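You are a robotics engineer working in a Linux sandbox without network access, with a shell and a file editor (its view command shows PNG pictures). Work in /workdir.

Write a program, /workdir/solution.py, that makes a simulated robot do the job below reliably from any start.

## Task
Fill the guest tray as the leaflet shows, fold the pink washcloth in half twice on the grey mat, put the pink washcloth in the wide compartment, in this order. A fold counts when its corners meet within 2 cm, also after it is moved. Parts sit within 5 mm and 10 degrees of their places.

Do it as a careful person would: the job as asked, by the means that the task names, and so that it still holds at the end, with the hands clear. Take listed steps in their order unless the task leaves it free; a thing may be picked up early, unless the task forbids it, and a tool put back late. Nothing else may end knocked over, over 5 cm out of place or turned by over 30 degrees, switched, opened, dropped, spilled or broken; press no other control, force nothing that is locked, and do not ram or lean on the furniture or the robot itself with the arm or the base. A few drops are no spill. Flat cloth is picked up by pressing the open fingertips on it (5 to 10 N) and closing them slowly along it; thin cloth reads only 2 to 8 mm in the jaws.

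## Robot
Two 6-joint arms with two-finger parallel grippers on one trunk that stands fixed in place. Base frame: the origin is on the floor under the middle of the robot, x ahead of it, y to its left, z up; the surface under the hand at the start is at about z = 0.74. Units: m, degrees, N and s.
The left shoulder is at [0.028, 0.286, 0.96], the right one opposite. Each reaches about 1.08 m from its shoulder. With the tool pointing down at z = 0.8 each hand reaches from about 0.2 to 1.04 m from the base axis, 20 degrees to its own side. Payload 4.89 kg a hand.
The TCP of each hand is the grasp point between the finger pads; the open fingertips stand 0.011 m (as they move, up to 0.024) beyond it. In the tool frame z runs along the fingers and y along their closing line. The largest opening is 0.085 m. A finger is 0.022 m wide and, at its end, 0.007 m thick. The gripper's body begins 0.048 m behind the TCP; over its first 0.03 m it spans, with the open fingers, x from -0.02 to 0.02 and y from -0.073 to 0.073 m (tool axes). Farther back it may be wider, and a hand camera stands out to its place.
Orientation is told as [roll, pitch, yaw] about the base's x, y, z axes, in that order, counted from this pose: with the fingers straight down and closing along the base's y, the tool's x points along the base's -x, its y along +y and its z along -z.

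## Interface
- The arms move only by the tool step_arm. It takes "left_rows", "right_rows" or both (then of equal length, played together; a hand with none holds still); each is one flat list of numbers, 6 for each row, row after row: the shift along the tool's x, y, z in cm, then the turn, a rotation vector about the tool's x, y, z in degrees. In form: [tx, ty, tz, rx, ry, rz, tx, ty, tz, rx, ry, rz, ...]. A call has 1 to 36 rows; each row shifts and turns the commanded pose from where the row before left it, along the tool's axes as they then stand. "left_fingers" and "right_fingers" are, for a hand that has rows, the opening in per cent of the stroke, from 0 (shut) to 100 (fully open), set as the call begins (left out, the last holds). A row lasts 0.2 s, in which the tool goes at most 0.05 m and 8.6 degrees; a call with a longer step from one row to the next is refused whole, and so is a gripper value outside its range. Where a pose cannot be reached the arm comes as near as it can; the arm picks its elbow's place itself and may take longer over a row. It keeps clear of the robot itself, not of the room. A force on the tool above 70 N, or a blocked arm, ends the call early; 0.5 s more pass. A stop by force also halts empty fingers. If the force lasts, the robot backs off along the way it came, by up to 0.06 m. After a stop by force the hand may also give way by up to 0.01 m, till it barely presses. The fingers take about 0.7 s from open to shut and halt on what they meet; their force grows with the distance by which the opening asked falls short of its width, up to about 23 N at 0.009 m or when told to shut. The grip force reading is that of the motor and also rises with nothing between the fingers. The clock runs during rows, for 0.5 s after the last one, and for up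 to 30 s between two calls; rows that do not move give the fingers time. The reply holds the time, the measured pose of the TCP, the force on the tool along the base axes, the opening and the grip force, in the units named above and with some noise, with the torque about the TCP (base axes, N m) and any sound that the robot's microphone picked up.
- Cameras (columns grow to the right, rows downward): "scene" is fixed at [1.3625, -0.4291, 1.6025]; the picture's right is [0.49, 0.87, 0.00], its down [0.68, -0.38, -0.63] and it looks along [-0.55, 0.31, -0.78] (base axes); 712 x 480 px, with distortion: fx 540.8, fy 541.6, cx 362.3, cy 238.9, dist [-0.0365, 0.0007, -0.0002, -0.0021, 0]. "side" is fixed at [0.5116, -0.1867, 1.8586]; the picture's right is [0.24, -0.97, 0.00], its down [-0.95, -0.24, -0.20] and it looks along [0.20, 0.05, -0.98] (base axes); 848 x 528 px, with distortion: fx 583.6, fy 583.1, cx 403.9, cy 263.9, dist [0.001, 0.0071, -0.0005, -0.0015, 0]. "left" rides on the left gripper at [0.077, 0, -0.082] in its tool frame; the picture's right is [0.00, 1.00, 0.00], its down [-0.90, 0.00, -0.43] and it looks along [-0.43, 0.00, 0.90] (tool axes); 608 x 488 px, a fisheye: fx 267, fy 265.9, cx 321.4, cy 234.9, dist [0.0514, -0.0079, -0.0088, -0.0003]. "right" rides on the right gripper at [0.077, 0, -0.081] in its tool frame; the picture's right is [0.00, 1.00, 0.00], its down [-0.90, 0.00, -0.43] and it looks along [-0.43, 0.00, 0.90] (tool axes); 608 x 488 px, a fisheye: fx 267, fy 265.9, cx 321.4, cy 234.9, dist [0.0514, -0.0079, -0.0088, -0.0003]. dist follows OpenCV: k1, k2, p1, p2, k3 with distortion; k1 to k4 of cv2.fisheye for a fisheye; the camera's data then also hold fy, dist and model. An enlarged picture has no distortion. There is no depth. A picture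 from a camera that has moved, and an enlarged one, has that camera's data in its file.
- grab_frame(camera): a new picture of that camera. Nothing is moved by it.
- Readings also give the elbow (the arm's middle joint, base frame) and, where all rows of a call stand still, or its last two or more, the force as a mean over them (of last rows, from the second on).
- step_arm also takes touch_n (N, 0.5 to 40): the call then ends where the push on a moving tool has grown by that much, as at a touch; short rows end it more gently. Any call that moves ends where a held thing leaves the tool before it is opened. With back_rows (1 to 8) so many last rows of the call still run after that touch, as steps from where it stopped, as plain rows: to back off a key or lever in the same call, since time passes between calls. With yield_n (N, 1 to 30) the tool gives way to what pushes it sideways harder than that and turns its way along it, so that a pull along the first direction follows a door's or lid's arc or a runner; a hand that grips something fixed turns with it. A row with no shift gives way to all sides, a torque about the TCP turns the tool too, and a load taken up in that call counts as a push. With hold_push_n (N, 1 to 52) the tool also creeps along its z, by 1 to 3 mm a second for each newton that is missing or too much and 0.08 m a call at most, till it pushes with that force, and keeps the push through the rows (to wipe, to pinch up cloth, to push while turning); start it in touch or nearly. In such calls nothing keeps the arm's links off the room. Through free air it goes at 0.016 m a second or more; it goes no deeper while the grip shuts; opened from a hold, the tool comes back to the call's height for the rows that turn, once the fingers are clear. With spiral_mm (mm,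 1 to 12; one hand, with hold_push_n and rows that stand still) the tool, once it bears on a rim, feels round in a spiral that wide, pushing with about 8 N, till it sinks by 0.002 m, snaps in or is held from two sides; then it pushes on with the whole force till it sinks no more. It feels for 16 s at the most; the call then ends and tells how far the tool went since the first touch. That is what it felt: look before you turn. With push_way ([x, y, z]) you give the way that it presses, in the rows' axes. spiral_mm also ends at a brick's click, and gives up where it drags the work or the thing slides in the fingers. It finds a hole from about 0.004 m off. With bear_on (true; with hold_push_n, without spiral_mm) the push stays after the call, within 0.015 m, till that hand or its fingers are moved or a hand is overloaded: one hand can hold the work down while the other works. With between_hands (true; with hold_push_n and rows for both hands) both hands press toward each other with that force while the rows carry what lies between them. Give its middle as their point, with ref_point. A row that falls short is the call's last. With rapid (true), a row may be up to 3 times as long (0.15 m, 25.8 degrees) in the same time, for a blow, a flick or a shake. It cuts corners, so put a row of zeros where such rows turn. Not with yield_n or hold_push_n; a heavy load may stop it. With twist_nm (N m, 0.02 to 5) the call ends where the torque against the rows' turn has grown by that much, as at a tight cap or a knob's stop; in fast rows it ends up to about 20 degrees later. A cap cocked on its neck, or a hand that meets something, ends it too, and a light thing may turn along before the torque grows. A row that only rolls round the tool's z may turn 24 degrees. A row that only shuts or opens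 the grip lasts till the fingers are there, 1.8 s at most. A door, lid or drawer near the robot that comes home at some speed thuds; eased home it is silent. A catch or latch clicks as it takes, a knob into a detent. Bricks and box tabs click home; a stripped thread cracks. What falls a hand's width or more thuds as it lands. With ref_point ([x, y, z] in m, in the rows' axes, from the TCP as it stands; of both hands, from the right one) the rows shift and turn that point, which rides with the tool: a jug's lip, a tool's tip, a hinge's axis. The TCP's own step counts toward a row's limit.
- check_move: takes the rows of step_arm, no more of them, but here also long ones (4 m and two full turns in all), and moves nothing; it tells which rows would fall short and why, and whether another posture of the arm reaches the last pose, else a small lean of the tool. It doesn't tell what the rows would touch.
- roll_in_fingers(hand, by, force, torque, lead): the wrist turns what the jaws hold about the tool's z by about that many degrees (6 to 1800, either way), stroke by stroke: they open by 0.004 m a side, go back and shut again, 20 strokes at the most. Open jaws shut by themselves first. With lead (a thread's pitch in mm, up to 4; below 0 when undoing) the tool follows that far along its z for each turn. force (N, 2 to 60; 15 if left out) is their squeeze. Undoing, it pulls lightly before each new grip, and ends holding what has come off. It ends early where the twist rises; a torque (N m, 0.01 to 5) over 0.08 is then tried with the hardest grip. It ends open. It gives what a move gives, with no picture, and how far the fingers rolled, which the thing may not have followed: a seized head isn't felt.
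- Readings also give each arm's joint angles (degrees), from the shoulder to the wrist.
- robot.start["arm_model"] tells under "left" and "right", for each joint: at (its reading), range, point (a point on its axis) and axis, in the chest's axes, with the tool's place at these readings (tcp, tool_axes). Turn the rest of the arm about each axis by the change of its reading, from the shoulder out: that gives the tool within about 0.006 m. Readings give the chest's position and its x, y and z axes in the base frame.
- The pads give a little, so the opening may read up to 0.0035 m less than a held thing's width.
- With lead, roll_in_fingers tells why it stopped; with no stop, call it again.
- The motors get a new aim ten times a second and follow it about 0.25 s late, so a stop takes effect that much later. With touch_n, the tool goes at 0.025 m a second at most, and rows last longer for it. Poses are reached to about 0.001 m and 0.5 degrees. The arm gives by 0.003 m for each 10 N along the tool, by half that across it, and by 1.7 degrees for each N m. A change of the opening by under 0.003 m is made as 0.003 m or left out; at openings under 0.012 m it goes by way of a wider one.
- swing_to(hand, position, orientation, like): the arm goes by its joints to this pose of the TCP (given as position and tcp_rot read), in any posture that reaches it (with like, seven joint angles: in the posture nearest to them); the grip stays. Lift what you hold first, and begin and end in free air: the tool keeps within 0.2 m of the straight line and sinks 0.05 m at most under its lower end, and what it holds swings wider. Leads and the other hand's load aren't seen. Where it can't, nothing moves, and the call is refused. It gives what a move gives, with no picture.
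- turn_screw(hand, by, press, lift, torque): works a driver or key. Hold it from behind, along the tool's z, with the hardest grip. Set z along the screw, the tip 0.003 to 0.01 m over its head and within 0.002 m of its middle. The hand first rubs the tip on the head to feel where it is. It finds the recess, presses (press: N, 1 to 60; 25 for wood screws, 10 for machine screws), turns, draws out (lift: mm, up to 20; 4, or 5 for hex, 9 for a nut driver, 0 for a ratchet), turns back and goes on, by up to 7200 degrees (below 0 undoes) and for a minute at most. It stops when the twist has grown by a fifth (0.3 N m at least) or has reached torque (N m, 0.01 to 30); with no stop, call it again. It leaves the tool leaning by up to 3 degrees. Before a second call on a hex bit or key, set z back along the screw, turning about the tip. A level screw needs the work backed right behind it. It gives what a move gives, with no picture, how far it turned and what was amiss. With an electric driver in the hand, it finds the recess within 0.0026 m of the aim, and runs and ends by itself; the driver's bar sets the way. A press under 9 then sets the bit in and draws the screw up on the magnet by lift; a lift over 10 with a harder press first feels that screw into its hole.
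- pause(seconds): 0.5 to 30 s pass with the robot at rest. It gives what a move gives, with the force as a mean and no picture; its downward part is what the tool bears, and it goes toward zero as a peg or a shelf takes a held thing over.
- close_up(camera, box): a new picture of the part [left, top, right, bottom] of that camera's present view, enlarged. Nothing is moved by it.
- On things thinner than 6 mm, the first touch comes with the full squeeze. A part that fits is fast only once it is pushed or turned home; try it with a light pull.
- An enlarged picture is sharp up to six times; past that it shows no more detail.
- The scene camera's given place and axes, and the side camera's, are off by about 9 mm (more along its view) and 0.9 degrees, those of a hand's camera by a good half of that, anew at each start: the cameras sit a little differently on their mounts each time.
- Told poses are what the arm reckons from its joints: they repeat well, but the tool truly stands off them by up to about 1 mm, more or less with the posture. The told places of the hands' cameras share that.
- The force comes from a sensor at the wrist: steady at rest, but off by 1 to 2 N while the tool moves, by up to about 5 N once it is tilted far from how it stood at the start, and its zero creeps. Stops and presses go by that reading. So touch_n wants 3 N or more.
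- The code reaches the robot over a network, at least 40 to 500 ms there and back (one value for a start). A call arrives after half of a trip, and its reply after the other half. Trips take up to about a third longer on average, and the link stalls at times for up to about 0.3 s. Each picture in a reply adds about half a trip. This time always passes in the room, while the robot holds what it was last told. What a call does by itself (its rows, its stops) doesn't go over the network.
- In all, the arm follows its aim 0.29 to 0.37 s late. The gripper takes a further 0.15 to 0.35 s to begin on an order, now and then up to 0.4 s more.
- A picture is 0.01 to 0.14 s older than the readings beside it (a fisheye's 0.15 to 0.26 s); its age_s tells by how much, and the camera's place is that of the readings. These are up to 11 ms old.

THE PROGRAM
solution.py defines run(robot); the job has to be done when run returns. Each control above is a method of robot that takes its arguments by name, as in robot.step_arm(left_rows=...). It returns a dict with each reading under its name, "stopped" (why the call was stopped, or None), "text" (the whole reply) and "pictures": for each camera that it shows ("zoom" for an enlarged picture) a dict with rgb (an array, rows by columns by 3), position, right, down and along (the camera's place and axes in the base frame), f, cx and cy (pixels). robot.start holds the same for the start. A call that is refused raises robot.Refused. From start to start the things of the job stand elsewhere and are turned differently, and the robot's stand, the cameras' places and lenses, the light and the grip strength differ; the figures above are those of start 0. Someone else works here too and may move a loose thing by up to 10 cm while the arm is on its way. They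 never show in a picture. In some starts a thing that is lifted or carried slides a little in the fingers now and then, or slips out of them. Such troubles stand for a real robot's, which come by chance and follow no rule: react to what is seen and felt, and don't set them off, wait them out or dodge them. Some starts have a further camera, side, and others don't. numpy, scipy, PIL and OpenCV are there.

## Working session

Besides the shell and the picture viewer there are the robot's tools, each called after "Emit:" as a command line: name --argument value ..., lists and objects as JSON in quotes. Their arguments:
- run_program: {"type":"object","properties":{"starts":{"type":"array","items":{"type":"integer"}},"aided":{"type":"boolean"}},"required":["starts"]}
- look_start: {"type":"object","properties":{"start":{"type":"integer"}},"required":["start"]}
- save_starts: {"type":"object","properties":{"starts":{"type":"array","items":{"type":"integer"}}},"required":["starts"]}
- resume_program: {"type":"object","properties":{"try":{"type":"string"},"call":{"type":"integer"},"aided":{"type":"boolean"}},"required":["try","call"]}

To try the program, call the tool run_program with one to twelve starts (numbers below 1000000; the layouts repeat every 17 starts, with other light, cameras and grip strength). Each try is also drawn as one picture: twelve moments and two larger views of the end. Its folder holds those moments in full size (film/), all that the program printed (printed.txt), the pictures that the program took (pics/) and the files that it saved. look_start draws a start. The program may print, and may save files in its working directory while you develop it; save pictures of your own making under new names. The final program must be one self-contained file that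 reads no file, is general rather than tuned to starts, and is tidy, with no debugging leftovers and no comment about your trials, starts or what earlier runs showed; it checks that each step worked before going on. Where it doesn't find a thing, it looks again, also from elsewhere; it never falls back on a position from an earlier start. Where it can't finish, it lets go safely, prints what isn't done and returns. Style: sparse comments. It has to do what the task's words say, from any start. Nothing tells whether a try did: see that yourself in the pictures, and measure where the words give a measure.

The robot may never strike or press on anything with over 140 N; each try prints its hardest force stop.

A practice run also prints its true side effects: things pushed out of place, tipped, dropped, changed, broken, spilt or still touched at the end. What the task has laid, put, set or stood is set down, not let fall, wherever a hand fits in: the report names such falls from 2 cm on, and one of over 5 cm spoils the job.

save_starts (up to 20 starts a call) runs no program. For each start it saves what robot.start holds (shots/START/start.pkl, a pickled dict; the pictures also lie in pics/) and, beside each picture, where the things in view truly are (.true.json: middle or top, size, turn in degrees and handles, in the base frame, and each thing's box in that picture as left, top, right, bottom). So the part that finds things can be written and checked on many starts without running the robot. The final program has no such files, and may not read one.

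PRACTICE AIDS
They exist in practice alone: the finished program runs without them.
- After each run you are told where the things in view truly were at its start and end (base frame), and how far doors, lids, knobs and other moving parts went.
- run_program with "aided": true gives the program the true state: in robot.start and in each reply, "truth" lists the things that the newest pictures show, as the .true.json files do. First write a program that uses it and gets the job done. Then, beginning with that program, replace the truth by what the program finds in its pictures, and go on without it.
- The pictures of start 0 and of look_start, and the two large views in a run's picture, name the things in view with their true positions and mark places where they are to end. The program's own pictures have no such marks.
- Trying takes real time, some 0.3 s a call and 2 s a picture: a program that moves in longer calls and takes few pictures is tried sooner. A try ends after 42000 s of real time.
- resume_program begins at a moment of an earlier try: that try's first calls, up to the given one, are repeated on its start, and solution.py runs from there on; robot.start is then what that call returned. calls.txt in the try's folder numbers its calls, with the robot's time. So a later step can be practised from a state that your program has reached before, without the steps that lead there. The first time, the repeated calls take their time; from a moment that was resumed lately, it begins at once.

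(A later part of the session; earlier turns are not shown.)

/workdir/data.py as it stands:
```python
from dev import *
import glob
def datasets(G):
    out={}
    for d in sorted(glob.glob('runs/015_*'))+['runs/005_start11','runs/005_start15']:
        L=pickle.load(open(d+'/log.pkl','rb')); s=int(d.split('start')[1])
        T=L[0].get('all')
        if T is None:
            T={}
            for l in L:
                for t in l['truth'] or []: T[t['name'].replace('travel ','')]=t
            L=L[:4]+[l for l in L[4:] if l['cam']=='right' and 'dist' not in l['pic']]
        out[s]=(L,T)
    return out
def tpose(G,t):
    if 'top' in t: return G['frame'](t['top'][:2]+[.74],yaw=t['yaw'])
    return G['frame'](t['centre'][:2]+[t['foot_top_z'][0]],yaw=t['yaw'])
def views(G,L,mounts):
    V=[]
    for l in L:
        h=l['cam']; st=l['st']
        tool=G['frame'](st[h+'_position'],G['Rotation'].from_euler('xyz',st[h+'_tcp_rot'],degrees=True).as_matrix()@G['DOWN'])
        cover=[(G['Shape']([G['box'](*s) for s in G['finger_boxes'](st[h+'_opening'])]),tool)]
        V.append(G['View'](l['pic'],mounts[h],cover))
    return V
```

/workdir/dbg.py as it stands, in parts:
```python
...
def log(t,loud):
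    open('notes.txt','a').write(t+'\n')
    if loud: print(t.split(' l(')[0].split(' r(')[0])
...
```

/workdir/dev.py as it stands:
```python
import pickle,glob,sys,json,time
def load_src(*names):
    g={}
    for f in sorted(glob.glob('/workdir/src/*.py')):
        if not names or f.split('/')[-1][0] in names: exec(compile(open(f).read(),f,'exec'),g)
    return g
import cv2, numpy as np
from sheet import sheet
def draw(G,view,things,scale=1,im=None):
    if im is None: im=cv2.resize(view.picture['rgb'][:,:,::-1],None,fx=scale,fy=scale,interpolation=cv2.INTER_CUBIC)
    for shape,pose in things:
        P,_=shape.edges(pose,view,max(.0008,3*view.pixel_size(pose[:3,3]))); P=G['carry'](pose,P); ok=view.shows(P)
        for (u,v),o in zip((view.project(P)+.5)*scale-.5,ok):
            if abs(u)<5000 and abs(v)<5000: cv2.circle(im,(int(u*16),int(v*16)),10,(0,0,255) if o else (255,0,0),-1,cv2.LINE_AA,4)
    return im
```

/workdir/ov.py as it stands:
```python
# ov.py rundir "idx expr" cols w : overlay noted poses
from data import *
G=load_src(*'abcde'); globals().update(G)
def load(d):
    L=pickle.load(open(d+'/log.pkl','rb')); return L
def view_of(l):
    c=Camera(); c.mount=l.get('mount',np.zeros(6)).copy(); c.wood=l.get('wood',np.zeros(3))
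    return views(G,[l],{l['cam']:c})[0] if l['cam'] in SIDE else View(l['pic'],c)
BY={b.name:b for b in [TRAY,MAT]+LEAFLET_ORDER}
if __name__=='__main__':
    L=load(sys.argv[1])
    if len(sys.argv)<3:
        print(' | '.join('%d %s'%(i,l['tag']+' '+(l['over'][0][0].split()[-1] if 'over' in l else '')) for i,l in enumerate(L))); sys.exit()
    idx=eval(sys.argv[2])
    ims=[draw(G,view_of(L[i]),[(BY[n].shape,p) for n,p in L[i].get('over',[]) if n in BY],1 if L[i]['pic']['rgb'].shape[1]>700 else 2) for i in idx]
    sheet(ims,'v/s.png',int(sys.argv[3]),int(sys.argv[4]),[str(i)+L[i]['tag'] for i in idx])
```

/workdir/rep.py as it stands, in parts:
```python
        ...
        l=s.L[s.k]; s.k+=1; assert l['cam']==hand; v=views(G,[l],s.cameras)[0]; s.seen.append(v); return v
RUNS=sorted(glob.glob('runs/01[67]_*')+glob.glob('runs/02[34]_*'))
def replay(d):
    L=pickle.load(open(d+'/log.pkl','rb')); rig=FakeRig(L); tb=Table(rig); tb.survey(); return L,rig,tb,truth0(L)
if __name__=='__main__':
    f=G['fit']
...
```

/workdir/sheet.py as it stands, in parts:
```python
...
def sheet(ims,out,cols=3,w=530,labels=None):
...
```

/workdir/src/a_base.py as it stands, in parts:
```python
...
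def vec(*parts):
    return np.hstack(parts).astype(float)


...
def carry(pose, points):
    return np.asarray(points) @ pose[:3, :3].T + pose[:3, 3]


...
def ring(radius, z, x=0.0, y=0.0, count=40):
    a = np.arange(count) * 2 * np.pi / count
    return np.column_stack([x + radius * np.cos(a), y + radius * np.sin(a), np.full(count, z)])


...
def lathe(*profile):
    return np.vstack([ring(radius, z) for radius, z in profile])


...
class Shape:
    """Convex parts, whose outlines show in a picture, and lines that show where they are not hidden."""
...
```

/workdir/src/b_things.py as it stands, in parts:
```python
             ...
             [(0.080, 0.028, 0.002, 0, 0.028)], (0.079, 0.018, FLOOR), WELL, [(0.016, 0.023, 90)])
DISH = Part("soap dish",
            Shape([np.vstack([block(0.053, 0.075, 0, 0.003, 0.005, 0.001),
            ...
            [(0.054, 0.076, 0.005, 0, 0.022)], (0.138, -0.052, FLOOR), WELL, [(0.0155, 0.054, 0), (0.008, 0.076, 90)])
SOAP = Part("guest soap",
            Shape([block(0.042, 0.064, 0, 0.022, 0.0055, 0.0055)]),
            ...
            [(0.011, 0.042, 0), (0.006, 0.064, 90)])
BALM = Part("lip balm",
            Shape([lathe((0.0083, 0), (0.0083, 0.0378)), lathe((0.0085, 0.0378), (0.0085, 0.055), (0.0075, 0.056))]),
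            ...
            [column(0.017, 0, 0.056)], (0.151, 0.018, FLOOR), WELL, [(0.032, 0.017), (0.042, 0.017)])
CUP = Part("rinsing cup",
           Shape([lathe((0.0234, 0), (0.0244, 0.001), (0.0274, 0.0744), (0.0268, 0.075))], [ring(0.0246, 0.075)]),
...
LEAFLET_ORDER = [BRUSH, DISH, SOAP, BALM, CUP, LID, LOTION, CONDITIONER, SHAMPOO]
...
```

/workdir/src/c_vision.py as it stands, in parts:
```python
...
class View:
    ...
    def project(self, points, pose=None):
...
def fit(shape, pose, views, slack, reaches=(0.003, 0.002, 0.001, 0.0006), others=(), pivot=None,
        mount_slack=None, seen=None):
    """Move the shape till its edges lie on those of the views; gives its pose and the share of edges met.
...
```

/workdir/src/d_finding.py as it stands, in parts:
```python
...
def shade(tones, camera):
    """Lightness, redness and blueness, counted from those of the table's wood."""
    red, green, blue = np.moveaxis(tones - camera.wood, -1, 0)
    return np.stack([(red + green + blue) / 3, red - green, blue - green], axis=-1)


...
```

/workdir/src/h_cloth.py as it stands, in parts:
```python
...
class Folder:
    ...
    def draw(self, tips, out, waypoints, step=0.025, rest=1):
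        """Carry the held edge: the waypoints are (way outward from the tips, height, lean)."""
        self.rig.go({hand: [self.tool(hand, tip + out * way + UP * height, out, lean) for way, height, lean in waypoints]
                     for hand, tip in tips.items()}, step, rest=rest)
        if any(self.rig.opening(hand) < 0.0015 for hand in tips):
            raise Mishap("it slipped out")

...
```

```bash
cd /workdir && for s in 46 51; do echo == $s; cat runs/024_start$s/printed.txt | cut -c1-260; done; sed -n 155,175p runs/024_start51/calls.txt | cut -c1-220; grep -n "lotio\|brush" runs/024_start46/notes.txt | cut -c1-160
```

```text
== 46
survey 18 33.7 [] mat err [-0.5 -0.2]
   [28] stopped: stopped in row 5 (right hand): the held thing left the tool; the commanded pose is now the measured one
nail brush: stopped in row 5 (right hand): the held thing left the tool; the commanded pose is now the measured one
[154] t246 lotio held 0.456 err -3.3 -0.5 12.0 lean 0.3/1 z 0.852
   [171] stopped: stopped in row 8 (right hand): the held thing left the tool; the commanded pose is now the measured one
conditioner bottle: stopped in row 8 (right hand): the held thing left the tool; the commanded pose is now the measured one
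TROUBLE the conditioner bottle was not found
real 576 s, calls 190
== 51
survey 18 40.9 [] mat err [0.3 0.3]
[129] t264 lid at 0.050 err 51.4 83.6  0.4 lean 0.0/0 z 0.74
cup lid: the cup lid is not between the fingers
[132] t269 lid review 0.097 err  0.9 -0.1  0.4 lean 0.0/0 z 0.74
   [160] stopped: stopped in row 6 (right hand): the held thing left the tool; the commanded pose is now the measured one
lotion bottle: stopped in row 6 (right hand): the held thing left the tool; the commanded pose is now the measured one
TROUBLE the lotion bottle was not found
real 655 s, calls 179
155 313.3 s step_arm
156 313.7 s close_up
157 315.4 s step_arm
158 317.4 s step_arm
159 319.0 s step_arm
160 321.1 s step_arm
161 322.4 s step_arm
162 326.9 s step_arm
163 327.4 s grab_frame
164 327.9 s grab_frame
165 331.2 s step_arm
166 331.6 s grab_frame
167 332.2 s grab_frame
168 336.0 s step_arm
169 336.4 s grab_frame
170 337.0 s grab_frame
171 340.4 s step_arm
172 340.8 s grab_frame
173 341.4 s grab_frame
174 345.2 s step_arm
175 345.6 s grab_frame
2:[20] t44 brush review 0.001 err -0.1  4.0 -0.1 yaw 2.1 lean 0.0/0 z 0.74
3:[24] t48 brush at 0.707 err -0.1 -0.0  0.4 yaw -0.1 lean 0.0/0 z 0.74
4:[26] t51 brush gripped 0.023 
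6:[37] t71 brush review 0.001 err  0.2  0.3  0.1 yaw 0.1 lean 0.0/0 z 0.74
7:[41] t76 brush at 0.701 err  0.3 -0.2  0.3 yaw 0.2 lean 0.0/0 z 0.74
8:[43] t78 brush gripped 0.023 
9:[46] t83 brush held 0.739 err  0.3  0.3  1.0 yaw -0.4 lean 0.4/1 z 0.845
10:[48] t86 brush held 0.737 err  1.2  0.4  0.6 yaw -0.6 lean 0.4/1 z 0.765
13:[50] t90 brush down 0.000 
14:[53] t94 brush seated 0.736 err  1.3  0.6  1.4 yaw 0.1 lean 1.2/0 z 0.746
57:[145] t232 lotio review 0.001 err -0.9 -0.5  0.0 lean 0.0/0 z 0.74
58:[149] t238 lotio at 0.872 err -0.6  0.2  0.5 lean 0.0/0 z 0.74
59:[151] t240 lotio gripped 0.030 
60:[154] t246 lotio held 0.456 err -3.3 -0.5 12.0 lean 0.3/1 z 0.852
61:[154] t246 lotio held 0.708 err -2.2 -0.2  2.9 lean 1.3/1 z 0.852
62:[156] t250 lotio held 0.835 err -0.4 -0.1  2.1 lean 0.9/1 z 0.763
65:[158] t254 lotio down 0.003 
66:[161] t257 lotio seated 0.831 err  0.4  0.2  0.8 lean 0.1/0 z 0.746
```

```bash
cd /workdir && for s in 37 39 47 49; do python3 ov.py runs/024_start$s | cut -c1-900; echo; done; python3 ov.py runs/024_start37 "[10,11,12,13]" 2 760
```

```text
0   | 1   | 2   | 3   | 4   | 5   | 6   | 7   | 8   | 9   | 10  review brush | 11  at brush | 12  held held brush | 13  held tray brush | 14  seated brush | 15  review dish | 16  at dish | 17  held dish | 18  held tray dish | 19  seated dish | 20  review soap | 21  at soap | 22  held soap | 23  held tray soap | 24  seated soap | 25  review balm | 26  at balm | 27  held balm | 28  held tray balm | 29  seated balm | 30  review cup | 31  at cup | 32  held cup | 33  held tray cup | 34  seated cup | 35  review lid | 36  at lid | 37  held lid | 38  held tray lid | 39  seated lid | 40  review bottle | 41  at bottle | 42  held bottle | 43  held tray bottle | 44  seated bottle | 45  review bottle | 46  at bottle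 | 47  held bottle | 48  held tray bottle | 49  seated bottle | 50  review bottle | 51  at bottle | 52  held bottle | 53  review bottle | 54  at bottle | 55  held held bottle | 56  held tr

0   | 1   | 2   | 3   | 4   | 5   | 6   | 7   | 8   | 9   | 10  review brush | 11  at brush | 12  held brush | 13  held tray brush | 14  held brush | 15  held brush | 16  review brush | 17  at brush | 18  held brush | 19  held tray brush | 20  held brush | 21  held tray brush | 22  held brush | 23  held tray brush | 24  held brush | 25  held brush | 26  review brush | 27  at brush | 28  held brush | 29  held tray brush | 30  held brush | 31  held brush | 32  review brush | 33  at brush | 34  held brush | 35  held tray brush | 36  seated brush | 37  review dish | 38  at dish | 39  held dish | 40  held tray dish | 41  seated dish | 42  review soap | 43  at soap | 44  held soap | 45  held tray soap | 46  seated soap | 47  review balm | 48  at balm | 49  held balm | 50  held tray balm | 51  held balm | 52  held tray balm | 53  seated balm | 54  review cup | 55  at cup | 56  held cup | 57  he

0   | 1   | 2   | 3   | 4   | 5   | 6   | 7   | 8   | 9   | 10  review brush | 11  at brush | 12  held brush | 13  held tray brush | 14  held brush | 15  held tray brush | 16  seated brush | 17  review dish | 18  at dish | 19  held dish | 20  held tray dish | 21  seated dish | 22  review soap | 23  at soap | 24  held soap | 25  held tray soap | 26  seated soap | 27  review balm | 28  at balm | 29  held balm | 30  held tray balm | 31  seated balm | 32  review cup | 33  at cup | 34  held cup | 35  held tray cup | 36  seated cup | 37  review lid | 38  at lid | 39  held lid | 40  held tray lid | 41  seated lid | 42  review bottle | 43  at bottle | 44  held bottle | 45  held tray bottle | 46  seated bottle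 | 47  review bottle | 48  at bottle | 49  held bottle | 50  held tray bottle | 51  seated bottle | 52   | 53   | 54   | 55   | 56   | 57   | 58   | 59   | 60   | 61   | 62   | 63  

0   | 1   | 2   | 3   | 4   | 5   | 6   | 7   | 8   | 9   | 10  review brush | 11  at brush | 12  held brush | 13  held tray brush | 14  seated brush | 15  review dish | 16  at dish | 17  held held dish | 18  held tray dish | 19  seated dish | 20  review soap | 21  at soap | 22  review soap | 23  review soap | 24  at soap | 25  held soap | 26  held tray soap | 27  seated soap | 28  review balm | 29  at balm | 30  held balm | 31  held tray balm | 32  seated balm | 33  review cup | 34  at cup | 35  held held cup | 36  held held tray cup | 37  held held cup | 38  held held tray cup | 39  held held cup
```

View /workdir/v/s.png

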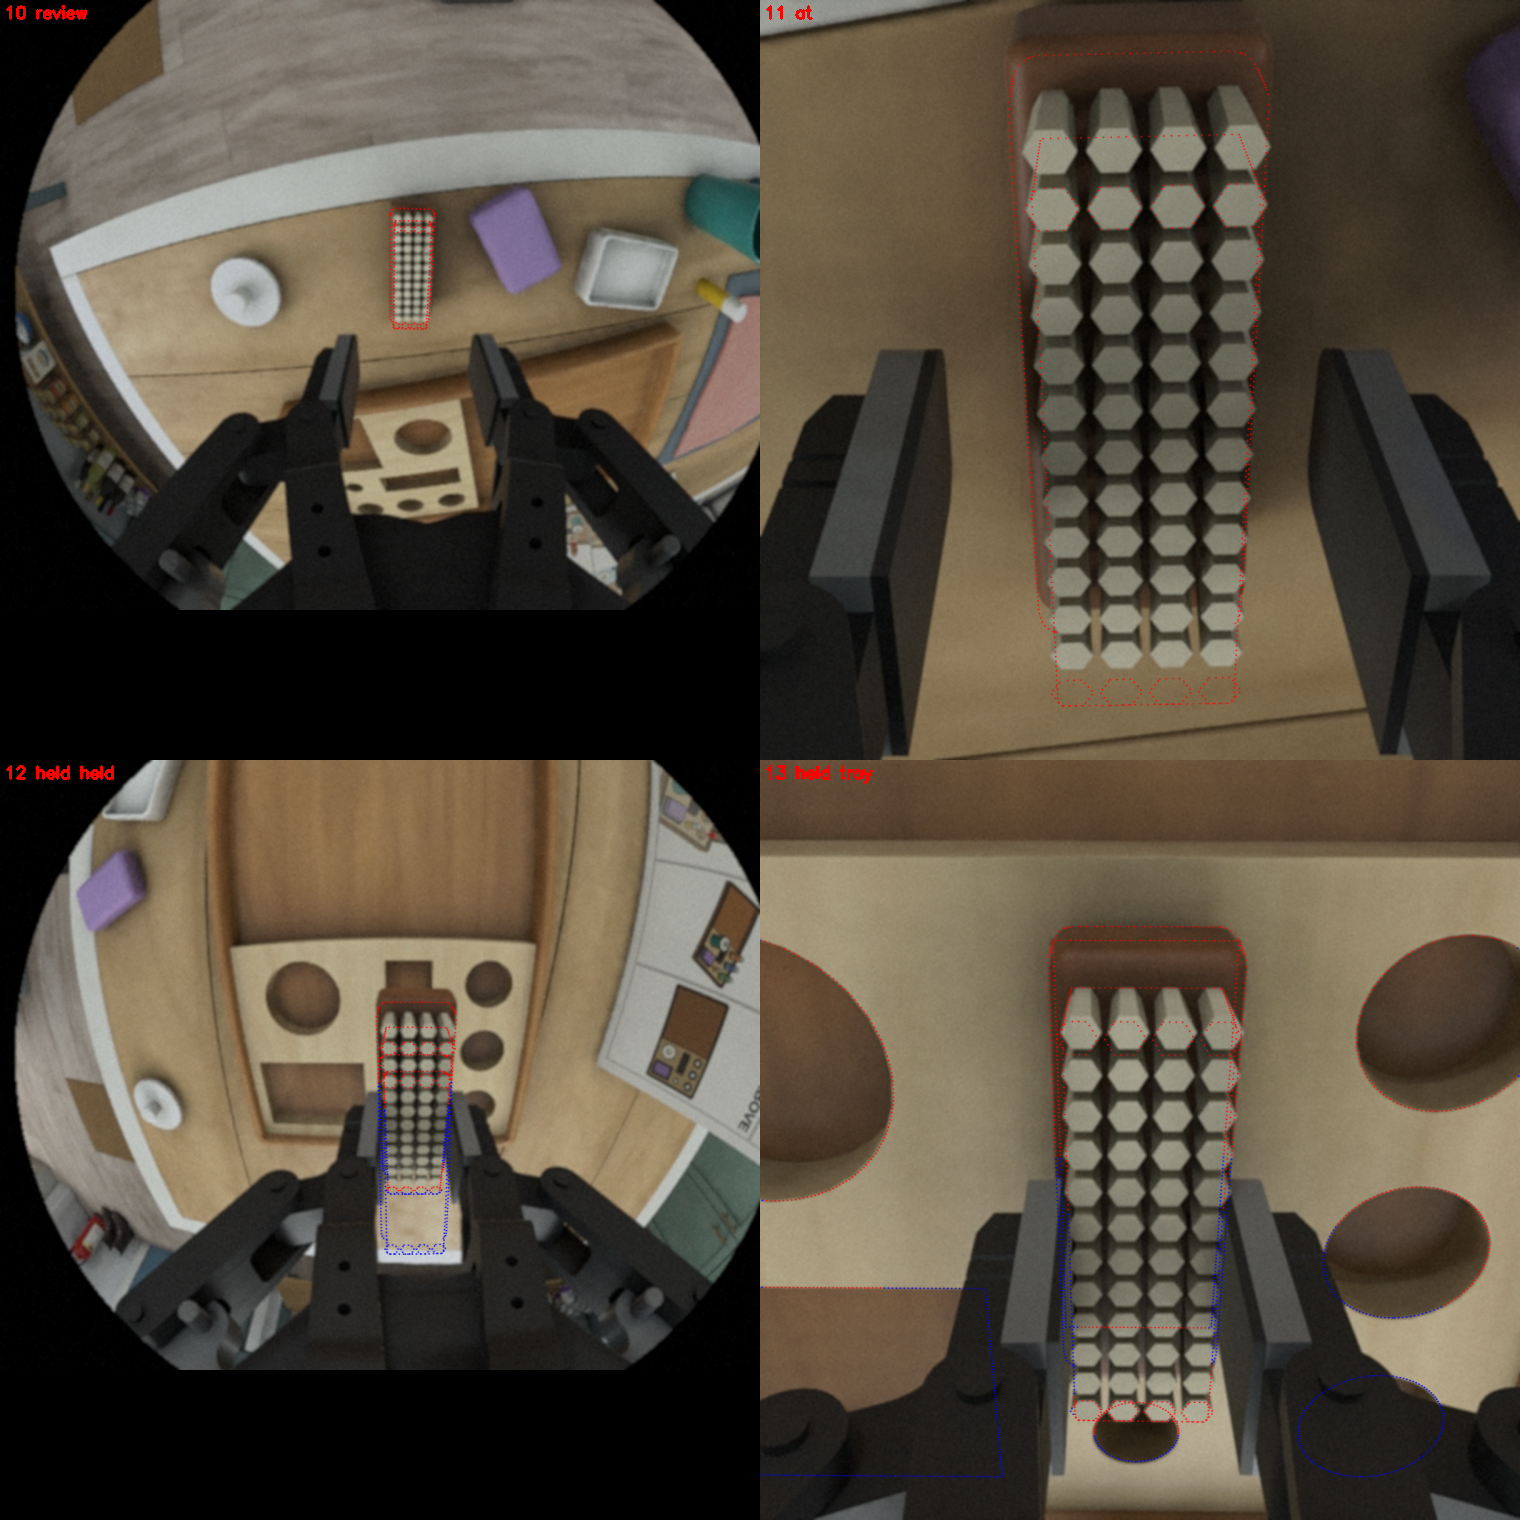

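```bash
cd /workdir && grep -n "cup\|dish held\|soap at" runs/024_start49/notes.txt | cut -c1-120 | head -20; python3 ov.py runs/024_start49 "[17,21,34,35,36,37]" 3 560
```

```text
14:[47] t88 dish held 0.545 err -2.0  0.6 -0.4 yaw -0.1 lean 0.2/1 z 0.845
15:[47] t88 dish held 0.545 err -2.0  0.6 -0.4 yaw -0.1 lean 0.2/1 z 0.845
16:[49] t92 dish held 0.574 err -1.3  0.4 -0.8 yaw 0.5 lean 0.3/1 z 0.765
22:[61] t115 soap at 0.315 err -43.2 78.6  0.9 yaw 0.2 lean 0.0/0 z 0.74
25:[70] t126 soap at 0.995 err -1.0 -0.6 -0.5 yaw 0.0 lean 0.0/0 z 0.74
41:[103] t184 cup review 0.001 err -1.0 -0.8 -0.7 lean 0.0/0 z 0.74
42:[107] t190 cup at 0.670 err -0.3  0.4 -1.2 lean 0.0/0 z 0.74
43:[109] t193 cup gripped 0.054 
44:[112] t199 cup held 0.454 err  0.1  0.4 -1.1 lean 0.4/0 z 0.845
45:[112] t199 cup held 0.591 err -6.4  0.8 11.5 lean 20.5/0 z 0.845
46:[114] t203 cup held 0.415 err -11.4  1.2 12.1 lean 1.3/21 z 0.75
47:[114] t203 cup held 0.551 err -6.2  0.7 -0.3 lean 22.8/21 z 0.75
50:[116] t208 cup down 0.013 
52:[117] t218 cup spiral 0.007 
53:[119] t221 cup held 0.459 err -2.4 -0.3 -3.6 lean 1.6/43 z 0.834
54:[119] t221 cup held 0.607 err  0.3 -0.2  9.0 lean 22.8/43 z 0.834
55:[121] t225 cup held 0.364 err  4.6 -0.6  5.6 lean 1.6/21 z 0.747
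56:[121] t225 cup held 0.631 err -7.3  2.1 11.9 lean 3.9/21 z 0.747
58:[123] t229 cup held 0.352 err -6.2  1.8 13.8 lean 1.0/24 z 0.824
59:[123] t229 cup held 0.480 err -9.9  3.7 25.9 lean 19.5/24 z 0.824
```

View /workdir/v/s.png

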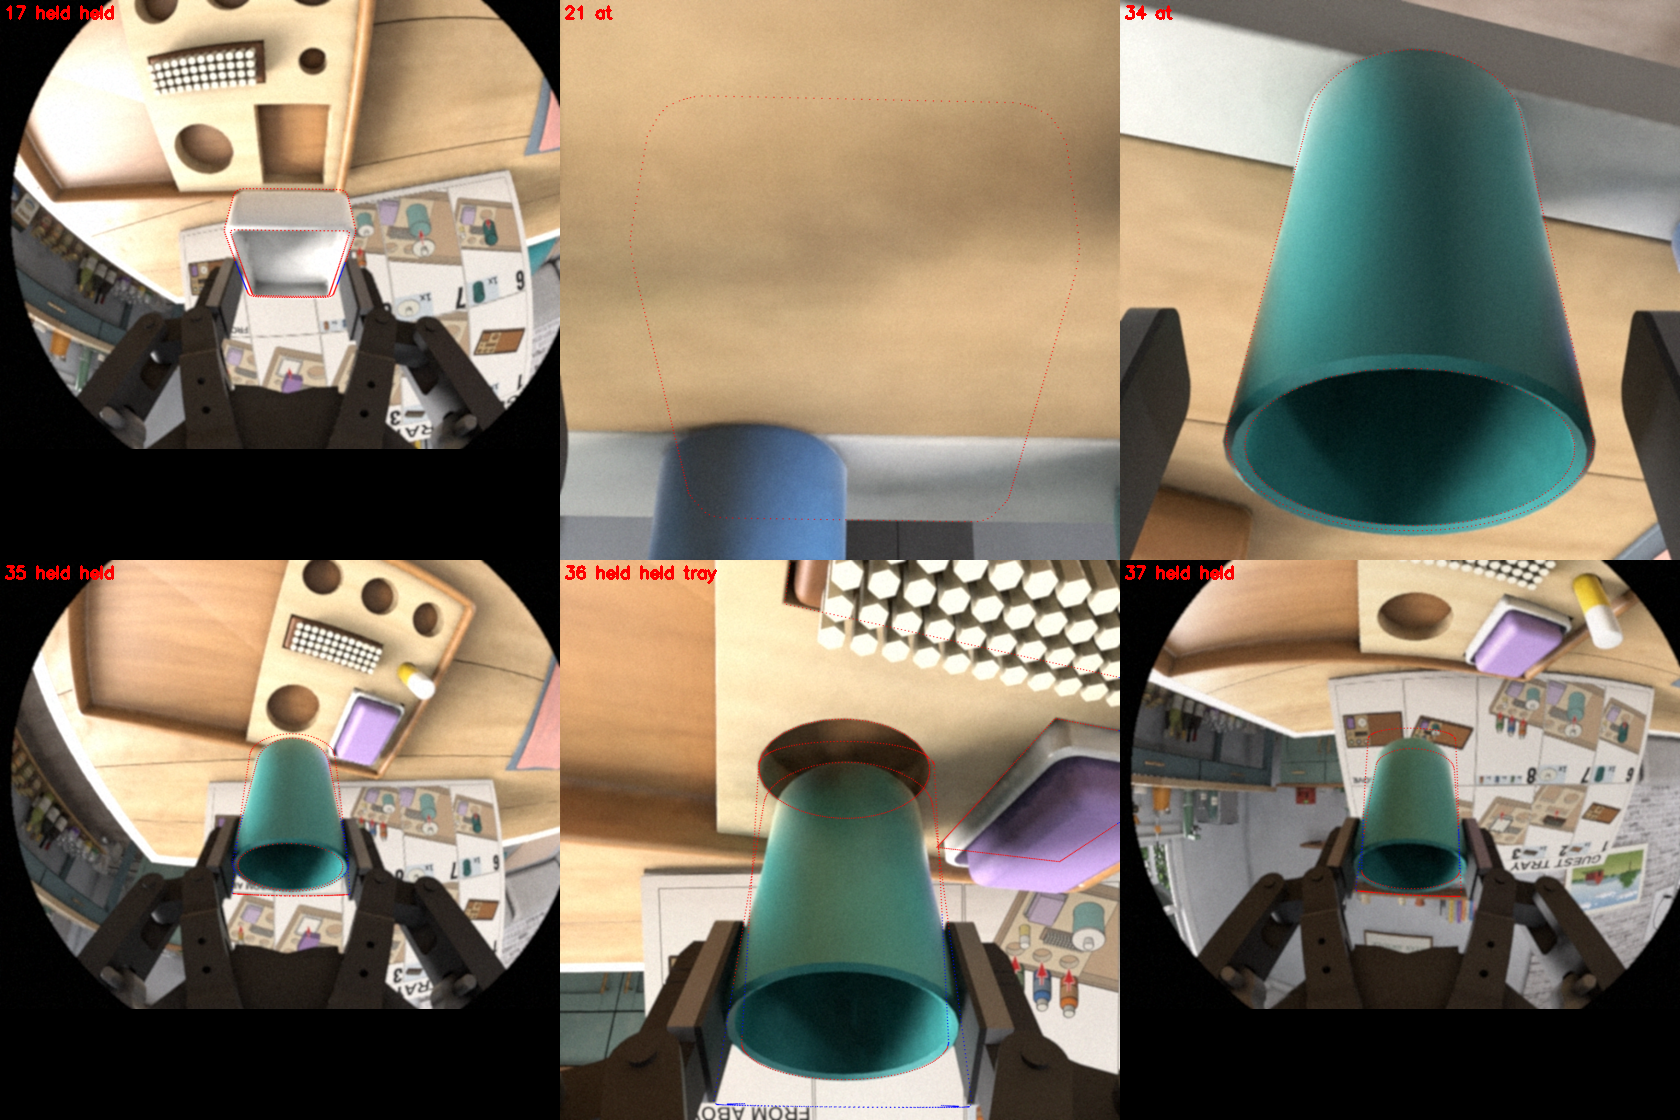

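```bash
cd /workdir
cat > bench.py <<'E'
from data import *
import os
def entries():
    if os.path.exists('bench.pkl'): return pickle.load(open('bench.pkl','rb'))
    out=[]
    for d in sorted(glob.glob('runs/01[67]_*')+glob.glob('runs/02[3-9]_*')):
        if not os.path.exists(d+'/log.pkl'): continue
        for i,l in enumerate(pickle.load(open(d+'/log.pkl','rb'))):
            tag=l['tag'].split()
            if tag and tag[0] in('at','held','seated','review') and 'over' in l and l['truth']:
                T={t['name'].replace('travel ',''):t for t in l['truth']}
                name=l['over'][0][0]
                if name in T: out.append(dict(l,run=d.split('start')[1],i=i,kind=tag[0],name=name,T=T,zoom='dist' not in l['pic']))
    pickle.dump(out,open('bench.pkl','wb')); return out
def view_of(G,l):
    c=G['Camera'](); c.mount=l['mount'].copy(); c.wood=l['wood']
    return views(G,[l],{l['cam']:c})[0]
def tool_of(G,l):
    h=l['cam']; st=l['st']
    return G['frame'](st[h+'_position'],G['Rotation'].from_euler('xyz',st[h+'_tcp_rot'],degrees=True).as_matrix()@G['DOWN'])
def true_pose(G,l,name=None):
    t=l['T'][name or l['name']]; p=G['frame'](np.array(t['centre'])-[0,0,t['size'][2]/2],yaw=t['yaw']); return p
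if __name__=='__main__':
    E=entries(); import collections
    print(len(E),collections.Counter((e['name'],e['kind']) for e in E if e['name'] in('rinsing cup','nail brush')))
    for n in ('rinsing cup','soap dish','nail brush','cup lid','lip balm','lotion bottle','guest soap'): print([e for e in E if e['name']==n][0]['T'][n])
E
python3 bench.py; ls -la bench.pkl; free -g | head -2
```

```text
547 Counter({('nail brush', 'held'): 41, ('rinsing cup', 'held'): 26, ('nail brush', 'review'): 16, ('nail brush', 'at'): 16, ('nail brush', 'seated'): 12, ('rinsing cup', 'review'): 12, ('rinsing cup', 'at'): 12, ('rinsing cup', 'seated'): 11})
{'name': 'rinsing cup', 'centre': [0.676, -0.083, 0.778], 'size': [0.055, 0.054, 0.075], 'yaw': -66.0, 'tilt': 0, 'foot_top_z': [0.74, 0.815]}
{'name': 'soap dish', 'centre': [0.657, -0.162, 0.751], 'size': [0.054, 0.076, 0.022], 'yaw': -89.0, 'tilt': 0, 'foot_top_z': [0.74, 0.762]}
{'name': 'nail brush', 'centre': [0.667, -0.343, 0.754], 'size': [0.08, 0.028, 0.028], 'yaw': 1.0, 'tilt': 0, 'foot_top_z': [0.74, 0.768]}
{'name': 'cup lid', 'centre': [0.762, -0.518, 0.753], 'size': [0.056, 0.056, 0.027], 'yaw': -50.0, 'tilt': 0, 'foot_top_z': [0.74, 0.767]}
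{'name': 'lip balm', 'centre': [0.647, 0.177, 0.768], 'size': [0.017, 0.017, 0.056], 'yaw': 144.0, 'tilt': 0, 'foot_top_z': [0.74, 0.796]}
{'name': 'travel lotion bottle', 'centre': [0.656, 0.23, 0.781], 'size': [0.03, 0.03, 0.082], 'yaw': 52.0, 'tilt': 0, 'foot_top_z': [0.74, 0.822]}
{'name': 'guest soap', 'centre': [0.679, -0.251, 0.751], 'size': [0.042, 0.064, 0.022], 'yaw': -96.0, 'tilt': 0, 'foot_top_z': [0.74, 0.762]}
-rw-r--r-- 1 agent agent 558593335 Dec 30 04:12 bench.pkl
               total        used        free      shared  buff/cache   available
Mem:               3           0           2           0           1           3
```

```bash
cd /workdir && cat > m5.py <<'E'
from bench import *
from scipy.optimize import minimize
G=load_src(*'abcde'); globals().update(G)
E=[e for e in entries() if e['name']=='rinsing cup' and e['kind'] in('at','held') and e['zoom'] and e['T'][e['name']]['tilt']<2]
V=[view_of(G,e) for e in E]; print(len(E))
def cup(p):
    rb,rt,h,ri,hi=p
    return Shape([lathe((rb-.001,0),(rb,.001),(rt,h-.0006),(rt-.0006,h))],[ring(ri,hi)])
def ev(p,show=0):
    s=cup(p); out=[];err=[]
    for e,v in zip(E,V):
        t=true_pose(G,e); pose,sh=fit(s,t,[v],vec(.002,.002,.002,1,1,0),(0.002,.001,.0006)); out.append(sh); err.append((pose-t)[:3,3]*1e3)
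    if show: print(np.round(p,4),np.round(out,2),np.mean(err,0).round(1))
    return np.mean(out)
p=np.array([.0244,.0274,.075,.0246,.075]); best=ev(p,1)
for step in (.0005,.00025):
  for it in range(2):
    for k in range(5):
        if k==2: continue
        for sg in (1,-1):
            while True:
                q=p.copy(); q[k]+=sg*step; s=ev(q)
                if s>best+.002: p,best=q,s
                else: break
    ev(p,1)
ims=[draw(G,v,[(cup(p),fit(cup(p),true_pose(G,e),[v],vec(.002,.002,.002,1,1,0))[0])]) for e,v in list(zip(E,V))[:4]]
sheet(ims,'v/s.png',2,760,list('abcd'))
E
time python3 m5.py
```

```text
23
[0.0244 0.0274 0.075  0.0246 0.075 ] [0.7  0.71 0.7  0.72 0.64 0.68 0.67 0.63 0.68 0.67 0.65 0.71 0.72 0.7
 0.65 0.63 0.6  0.6  0.66 0.67 0.68 0.61 0.71] [ 0.1  0.2 -0.5]
[0.0249 0.0279 0.075  0.0246 0.0745] [0.57 0.65 0.81 0.75 0.8  0.71 0.75 0.77 0.82 0.67 0.76 0.77 0.76 0.66
 0.76 0.7  0.68 0.79 0.73 0.73 0.66 0.75 0.62] [ 0.6  0.4 -0.8]
[0.0249 0.0274 0.075  0.0246 0.0745] [0.75 0.71 0.75 0.79 0.73 0.7  0.69 0.77 0.76 0.71 0.84 0.76 0.74 0.7
 0.75 0.75 0.77 0.8  0.78 0.76 0.66 0.7  0.7 ] [ 0.4  0.4 -0.3]
[0.0249 0.0274 0.075  0.0246 0.0745] [0.75 0.71 0.75 0.79 0.73 0.7  0.69 0.77 0.76 0.71 0.84 0.76 0.74 0.7
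 0.75 0.75 0.77 0.8  0.78 0.76 0.66 0.7  0.7 ] [ 0.4  0.4 -0.3]
[0.0249 0.0274 0.075  0.0246 0.0745] [0.75 0.71 0.75 0.79 0.73 0.7  0.69 0.77 0.76 0.71 0.84 0.76 0.74 0.7
 0.75 0.75 0.77 0.8  0.78 0.76 0.66 0.7  0.7 ] [ 0.4  0.4 -0.3]
real	0m8.689s
user	0m8.534s
sys	0m0.310s
```

View /workdir/v/s.png

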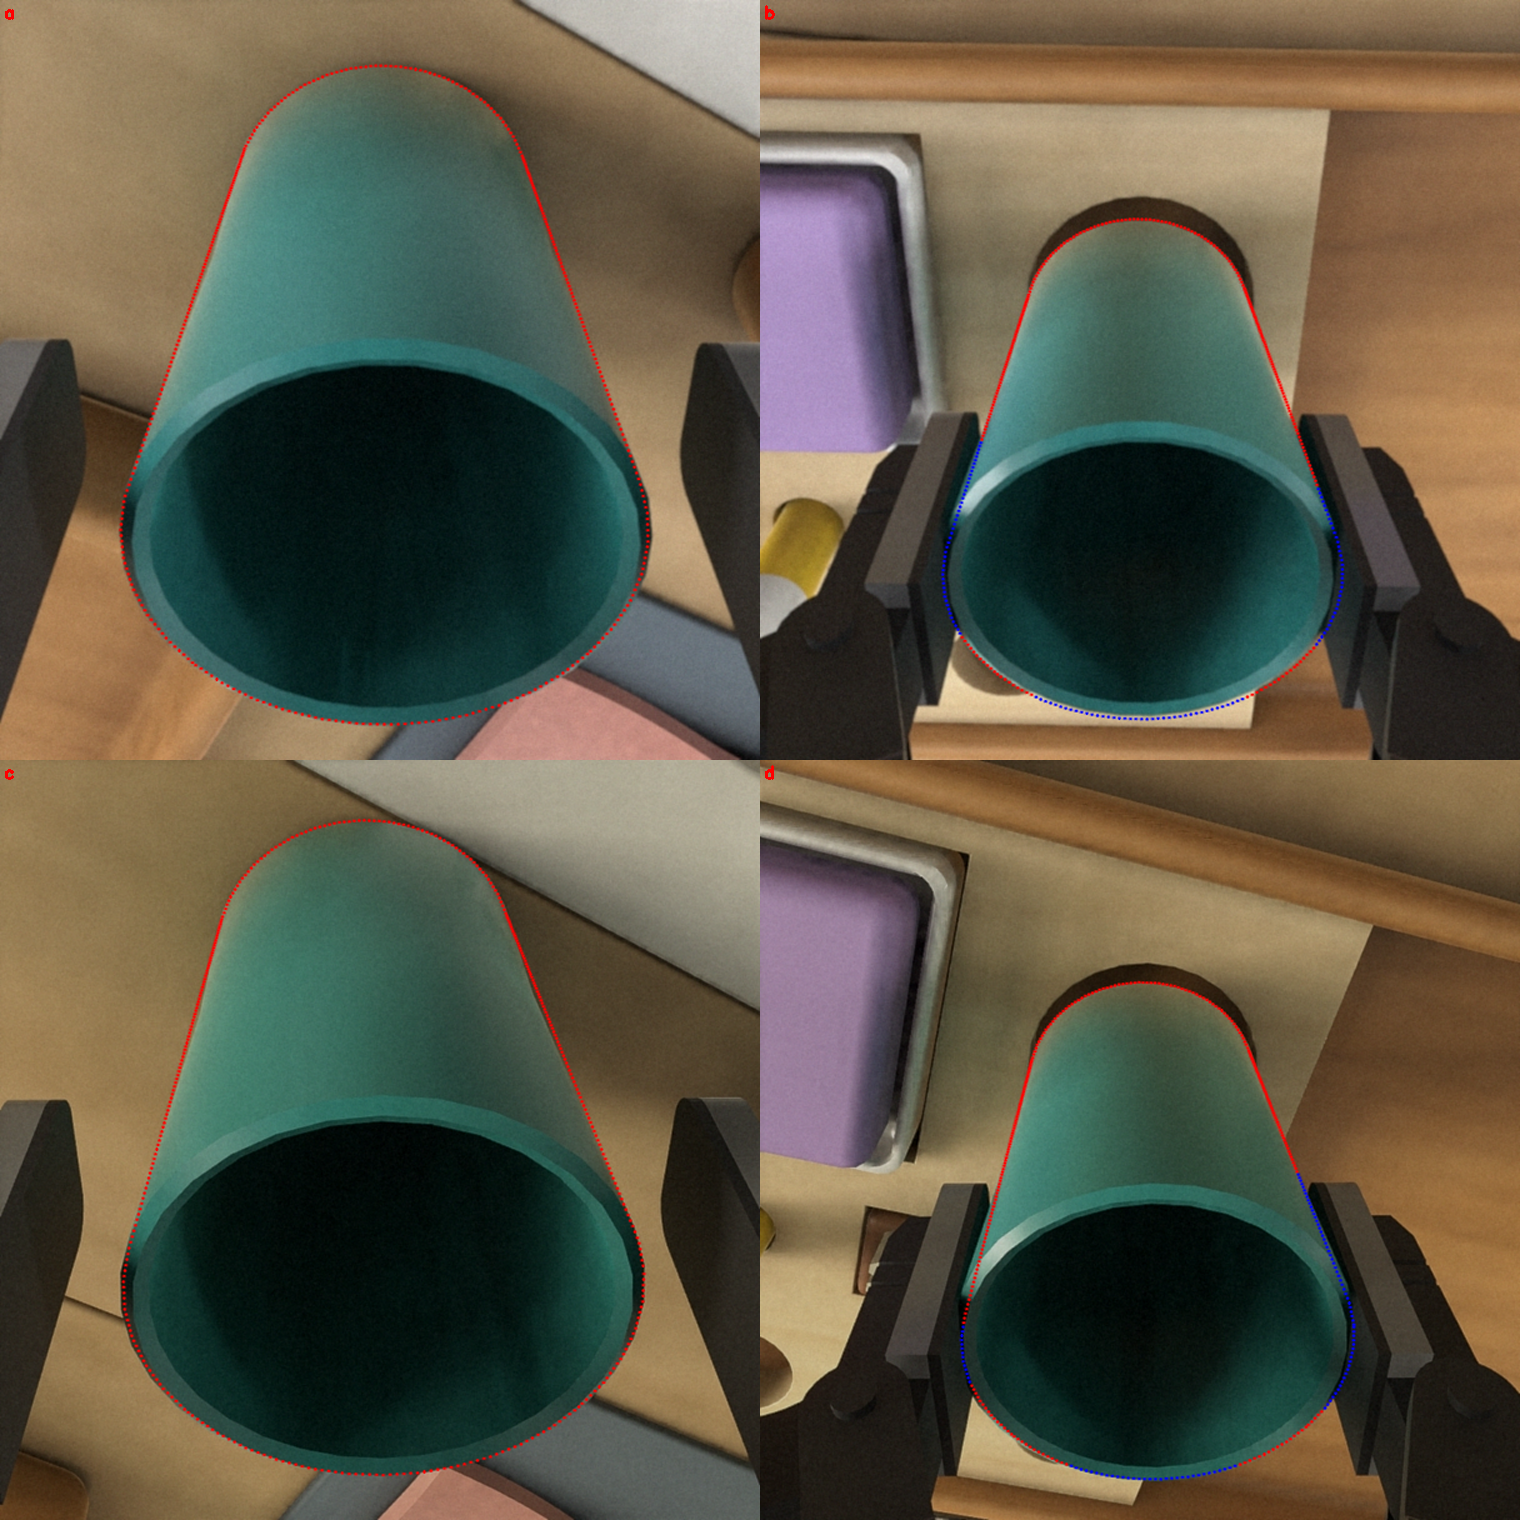

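```bash
cd /workdir && cp -r src src_old2 && cat > m6.py <<'E'
from bench import *
G=load_src(*'abcde'); globals().update(G)
E=[e for e in entries() if e['kind'] in('at','held') and e['T'][e['name']]['tilt']<2]
BY={b.name:b for b in LEAFLET_ORDER}
# chroma statistics of each solid's visible pixels
import collections
S=collections.defaultdict(list); rng=np.random.default_rng(0); ims=[]
for e in E:
    v=view_of(G,e); b=BY[e['name']]; t=true_pose(G,e)
    pose,sh=fit(b.shape,t,[v],vec(.001,.001,.001,1,1,1),(0.001,.0006))
    lab=np.zeros((v.height,v.width),np.uint8)
    for k,s in enumerate(b.shape.parts):
        cv2.fillConvexPoly(lab,cv2.convexHull(v.project(carry(pose,s.points)).round().astype(np.int32)),k+1)
    for s in v.cover[0][0].parts:
        cv2.fillConvexPoly(lab,cv2.convexHull(v.project(carry(v.cover[0][1],s.points)).round().astype(np.int32)),0)
    sd=shade(v.tones,v.camera)
    for k in range(len(b.shape.parts)):
        px=sd[cv2.erode((lab==k+1).astype(np.uint8),np.ones((3,3)))>0]
        if len(px)>30: S[b.name,k].append(px[rng.integers(len(px),size=200)])
for k,px in S.items():
    px=np.vstack(px); print(k,' | '.join(' '.join('%5.2f'%x for x in np.percentile(px[:,c],[5,25,50,75,95])) for c in range(3)))
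E
time python3 m6.py
```

```text
('nail brush', 0) -0.97 -0.68 -0.51 -0.33 -0.06 |  0.04  0.12  0.16  0.19  0.21 | -0.15 -0.10 -0.05  0.00  0.06
('nail brush', 1) -1.31 -0.64 -0.19  0.10  0.25 | -0.11 -0.10 -0.09 -0.06  0.05 | -0.02  0.05  0.09  0.11  0.13
('soap dish', 0) -0.33 -0.13  0.02  0.14  0.31 | -0.15 -0.14 -0.13 -0.12 -0.08 |  0.13  0.18  0.20  0.21  0.22
('guest soap', 0) -0.70 -0.42 -0.23 -0.09  0.05 | -0.00  0.01  0.02  0.03  0.06 |  0.42  0.48  0.50  0.51  0.53
('lip balm', 0) -0.82 -0.62 -0.47 -0.35 -0.14 | -0.00  0.03  0.05  0.07  0.10 | -0.80 -0.70 -0.61 -0.50 -0.29
('lip balm', 1) -1.18 -0.79 -0.56 -0.27  0.05 | -0.14 -0.13 -0.11 -0.08 -0.04 |  0.07  0.15  0.18  0.20  0.21
('rinsing cup', 0) -1.78 -1.50 -0.75 -0.46 -0.20 | -0.86 -0.76 -0.61 -0.49 -0.28 |  0.08  0.14  0.18  0.20  0.22
('cup lid', 1) -0.43 -0.07  0.10  0.21  0.32 | -0.15 -0.14 -0.13 -0.13 -0.10 |  0.17  0.19  0.20  0.21  0.22
('cup lid', 2) -1.07 -0.73 -0.50 -0.22  0.05 | -0.15 -0.14 -0.13 -0.12 -0.10 |  0.16  0.18  0.19  0.20  0.22
('lotion bottle', 0) -0.79 -0.56 -0.42 -0.28 -0.06 | -0.31 -0.24 -0.18 -0.13 -0.06 | -0.23 -0.20 -0.17 -0.13 -0.07
('lotion bottle', 1) -1.40 -0.80 -0.55 -0.24  0.14 | -0.44 -0.41 -0.37 -0.13 -0.07 | -0.24 -0.20 -0.13  0.09  0.16
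('lotion bottle', 2) -0.97 -0.61 -0.42 -0.24  0.07 | -0.14 -0.13 -0.11 -0.09 -0.05 |  0.10  0.14  0.16  0.18  0.20
('conditioner bottle', 0) -0.70 -0.50 -0.35 -0.22 -0.02 | -0.31 -0.23 -0.16 -0.09 -0.04 |  0.09  0.20  0.29  0.36  0.43
('conditioner bottle', 1) -1.23 -0.69 -0.45 -0.17  0.19 | -0.50 -0.47 -0.41 -0.17 -0.08 |  0.13  0.25  0.48  0.51  0.54
('conditioner bottle', 2) -0.76 -0.48 -0.25 -0.03  0.19 | -0.16 -0.13 -0.12 -0.11 -0.08 |  0.14  0.17  0.18  0.19  0.23
('shampoo bottle', 0) -0.73 -0.54 -0.37 -0.20  0.03 |  0.04  0.15  0.22  0.27  0.33 | -0.47 -0.34 -0.23 -0.13  0.02
('shampoo bottle', 1) -1.24 -0.76 -0.49 -0.10  0.23 | -0.11 -0.03  0.27  0.32  0.36 | -0.66 -0.49 -0.32  0.08  0.17
('shampoo bottle', 2) -0.77 -0.46 -0.23  0.03  0.34 | -0.14 -0.13 -0.11 -0.10 -0.03 |  0.09  0.16  0.18  0.20  0.23
real	0m4.818s
user	0m4.666s
sys	0m0.340s
```

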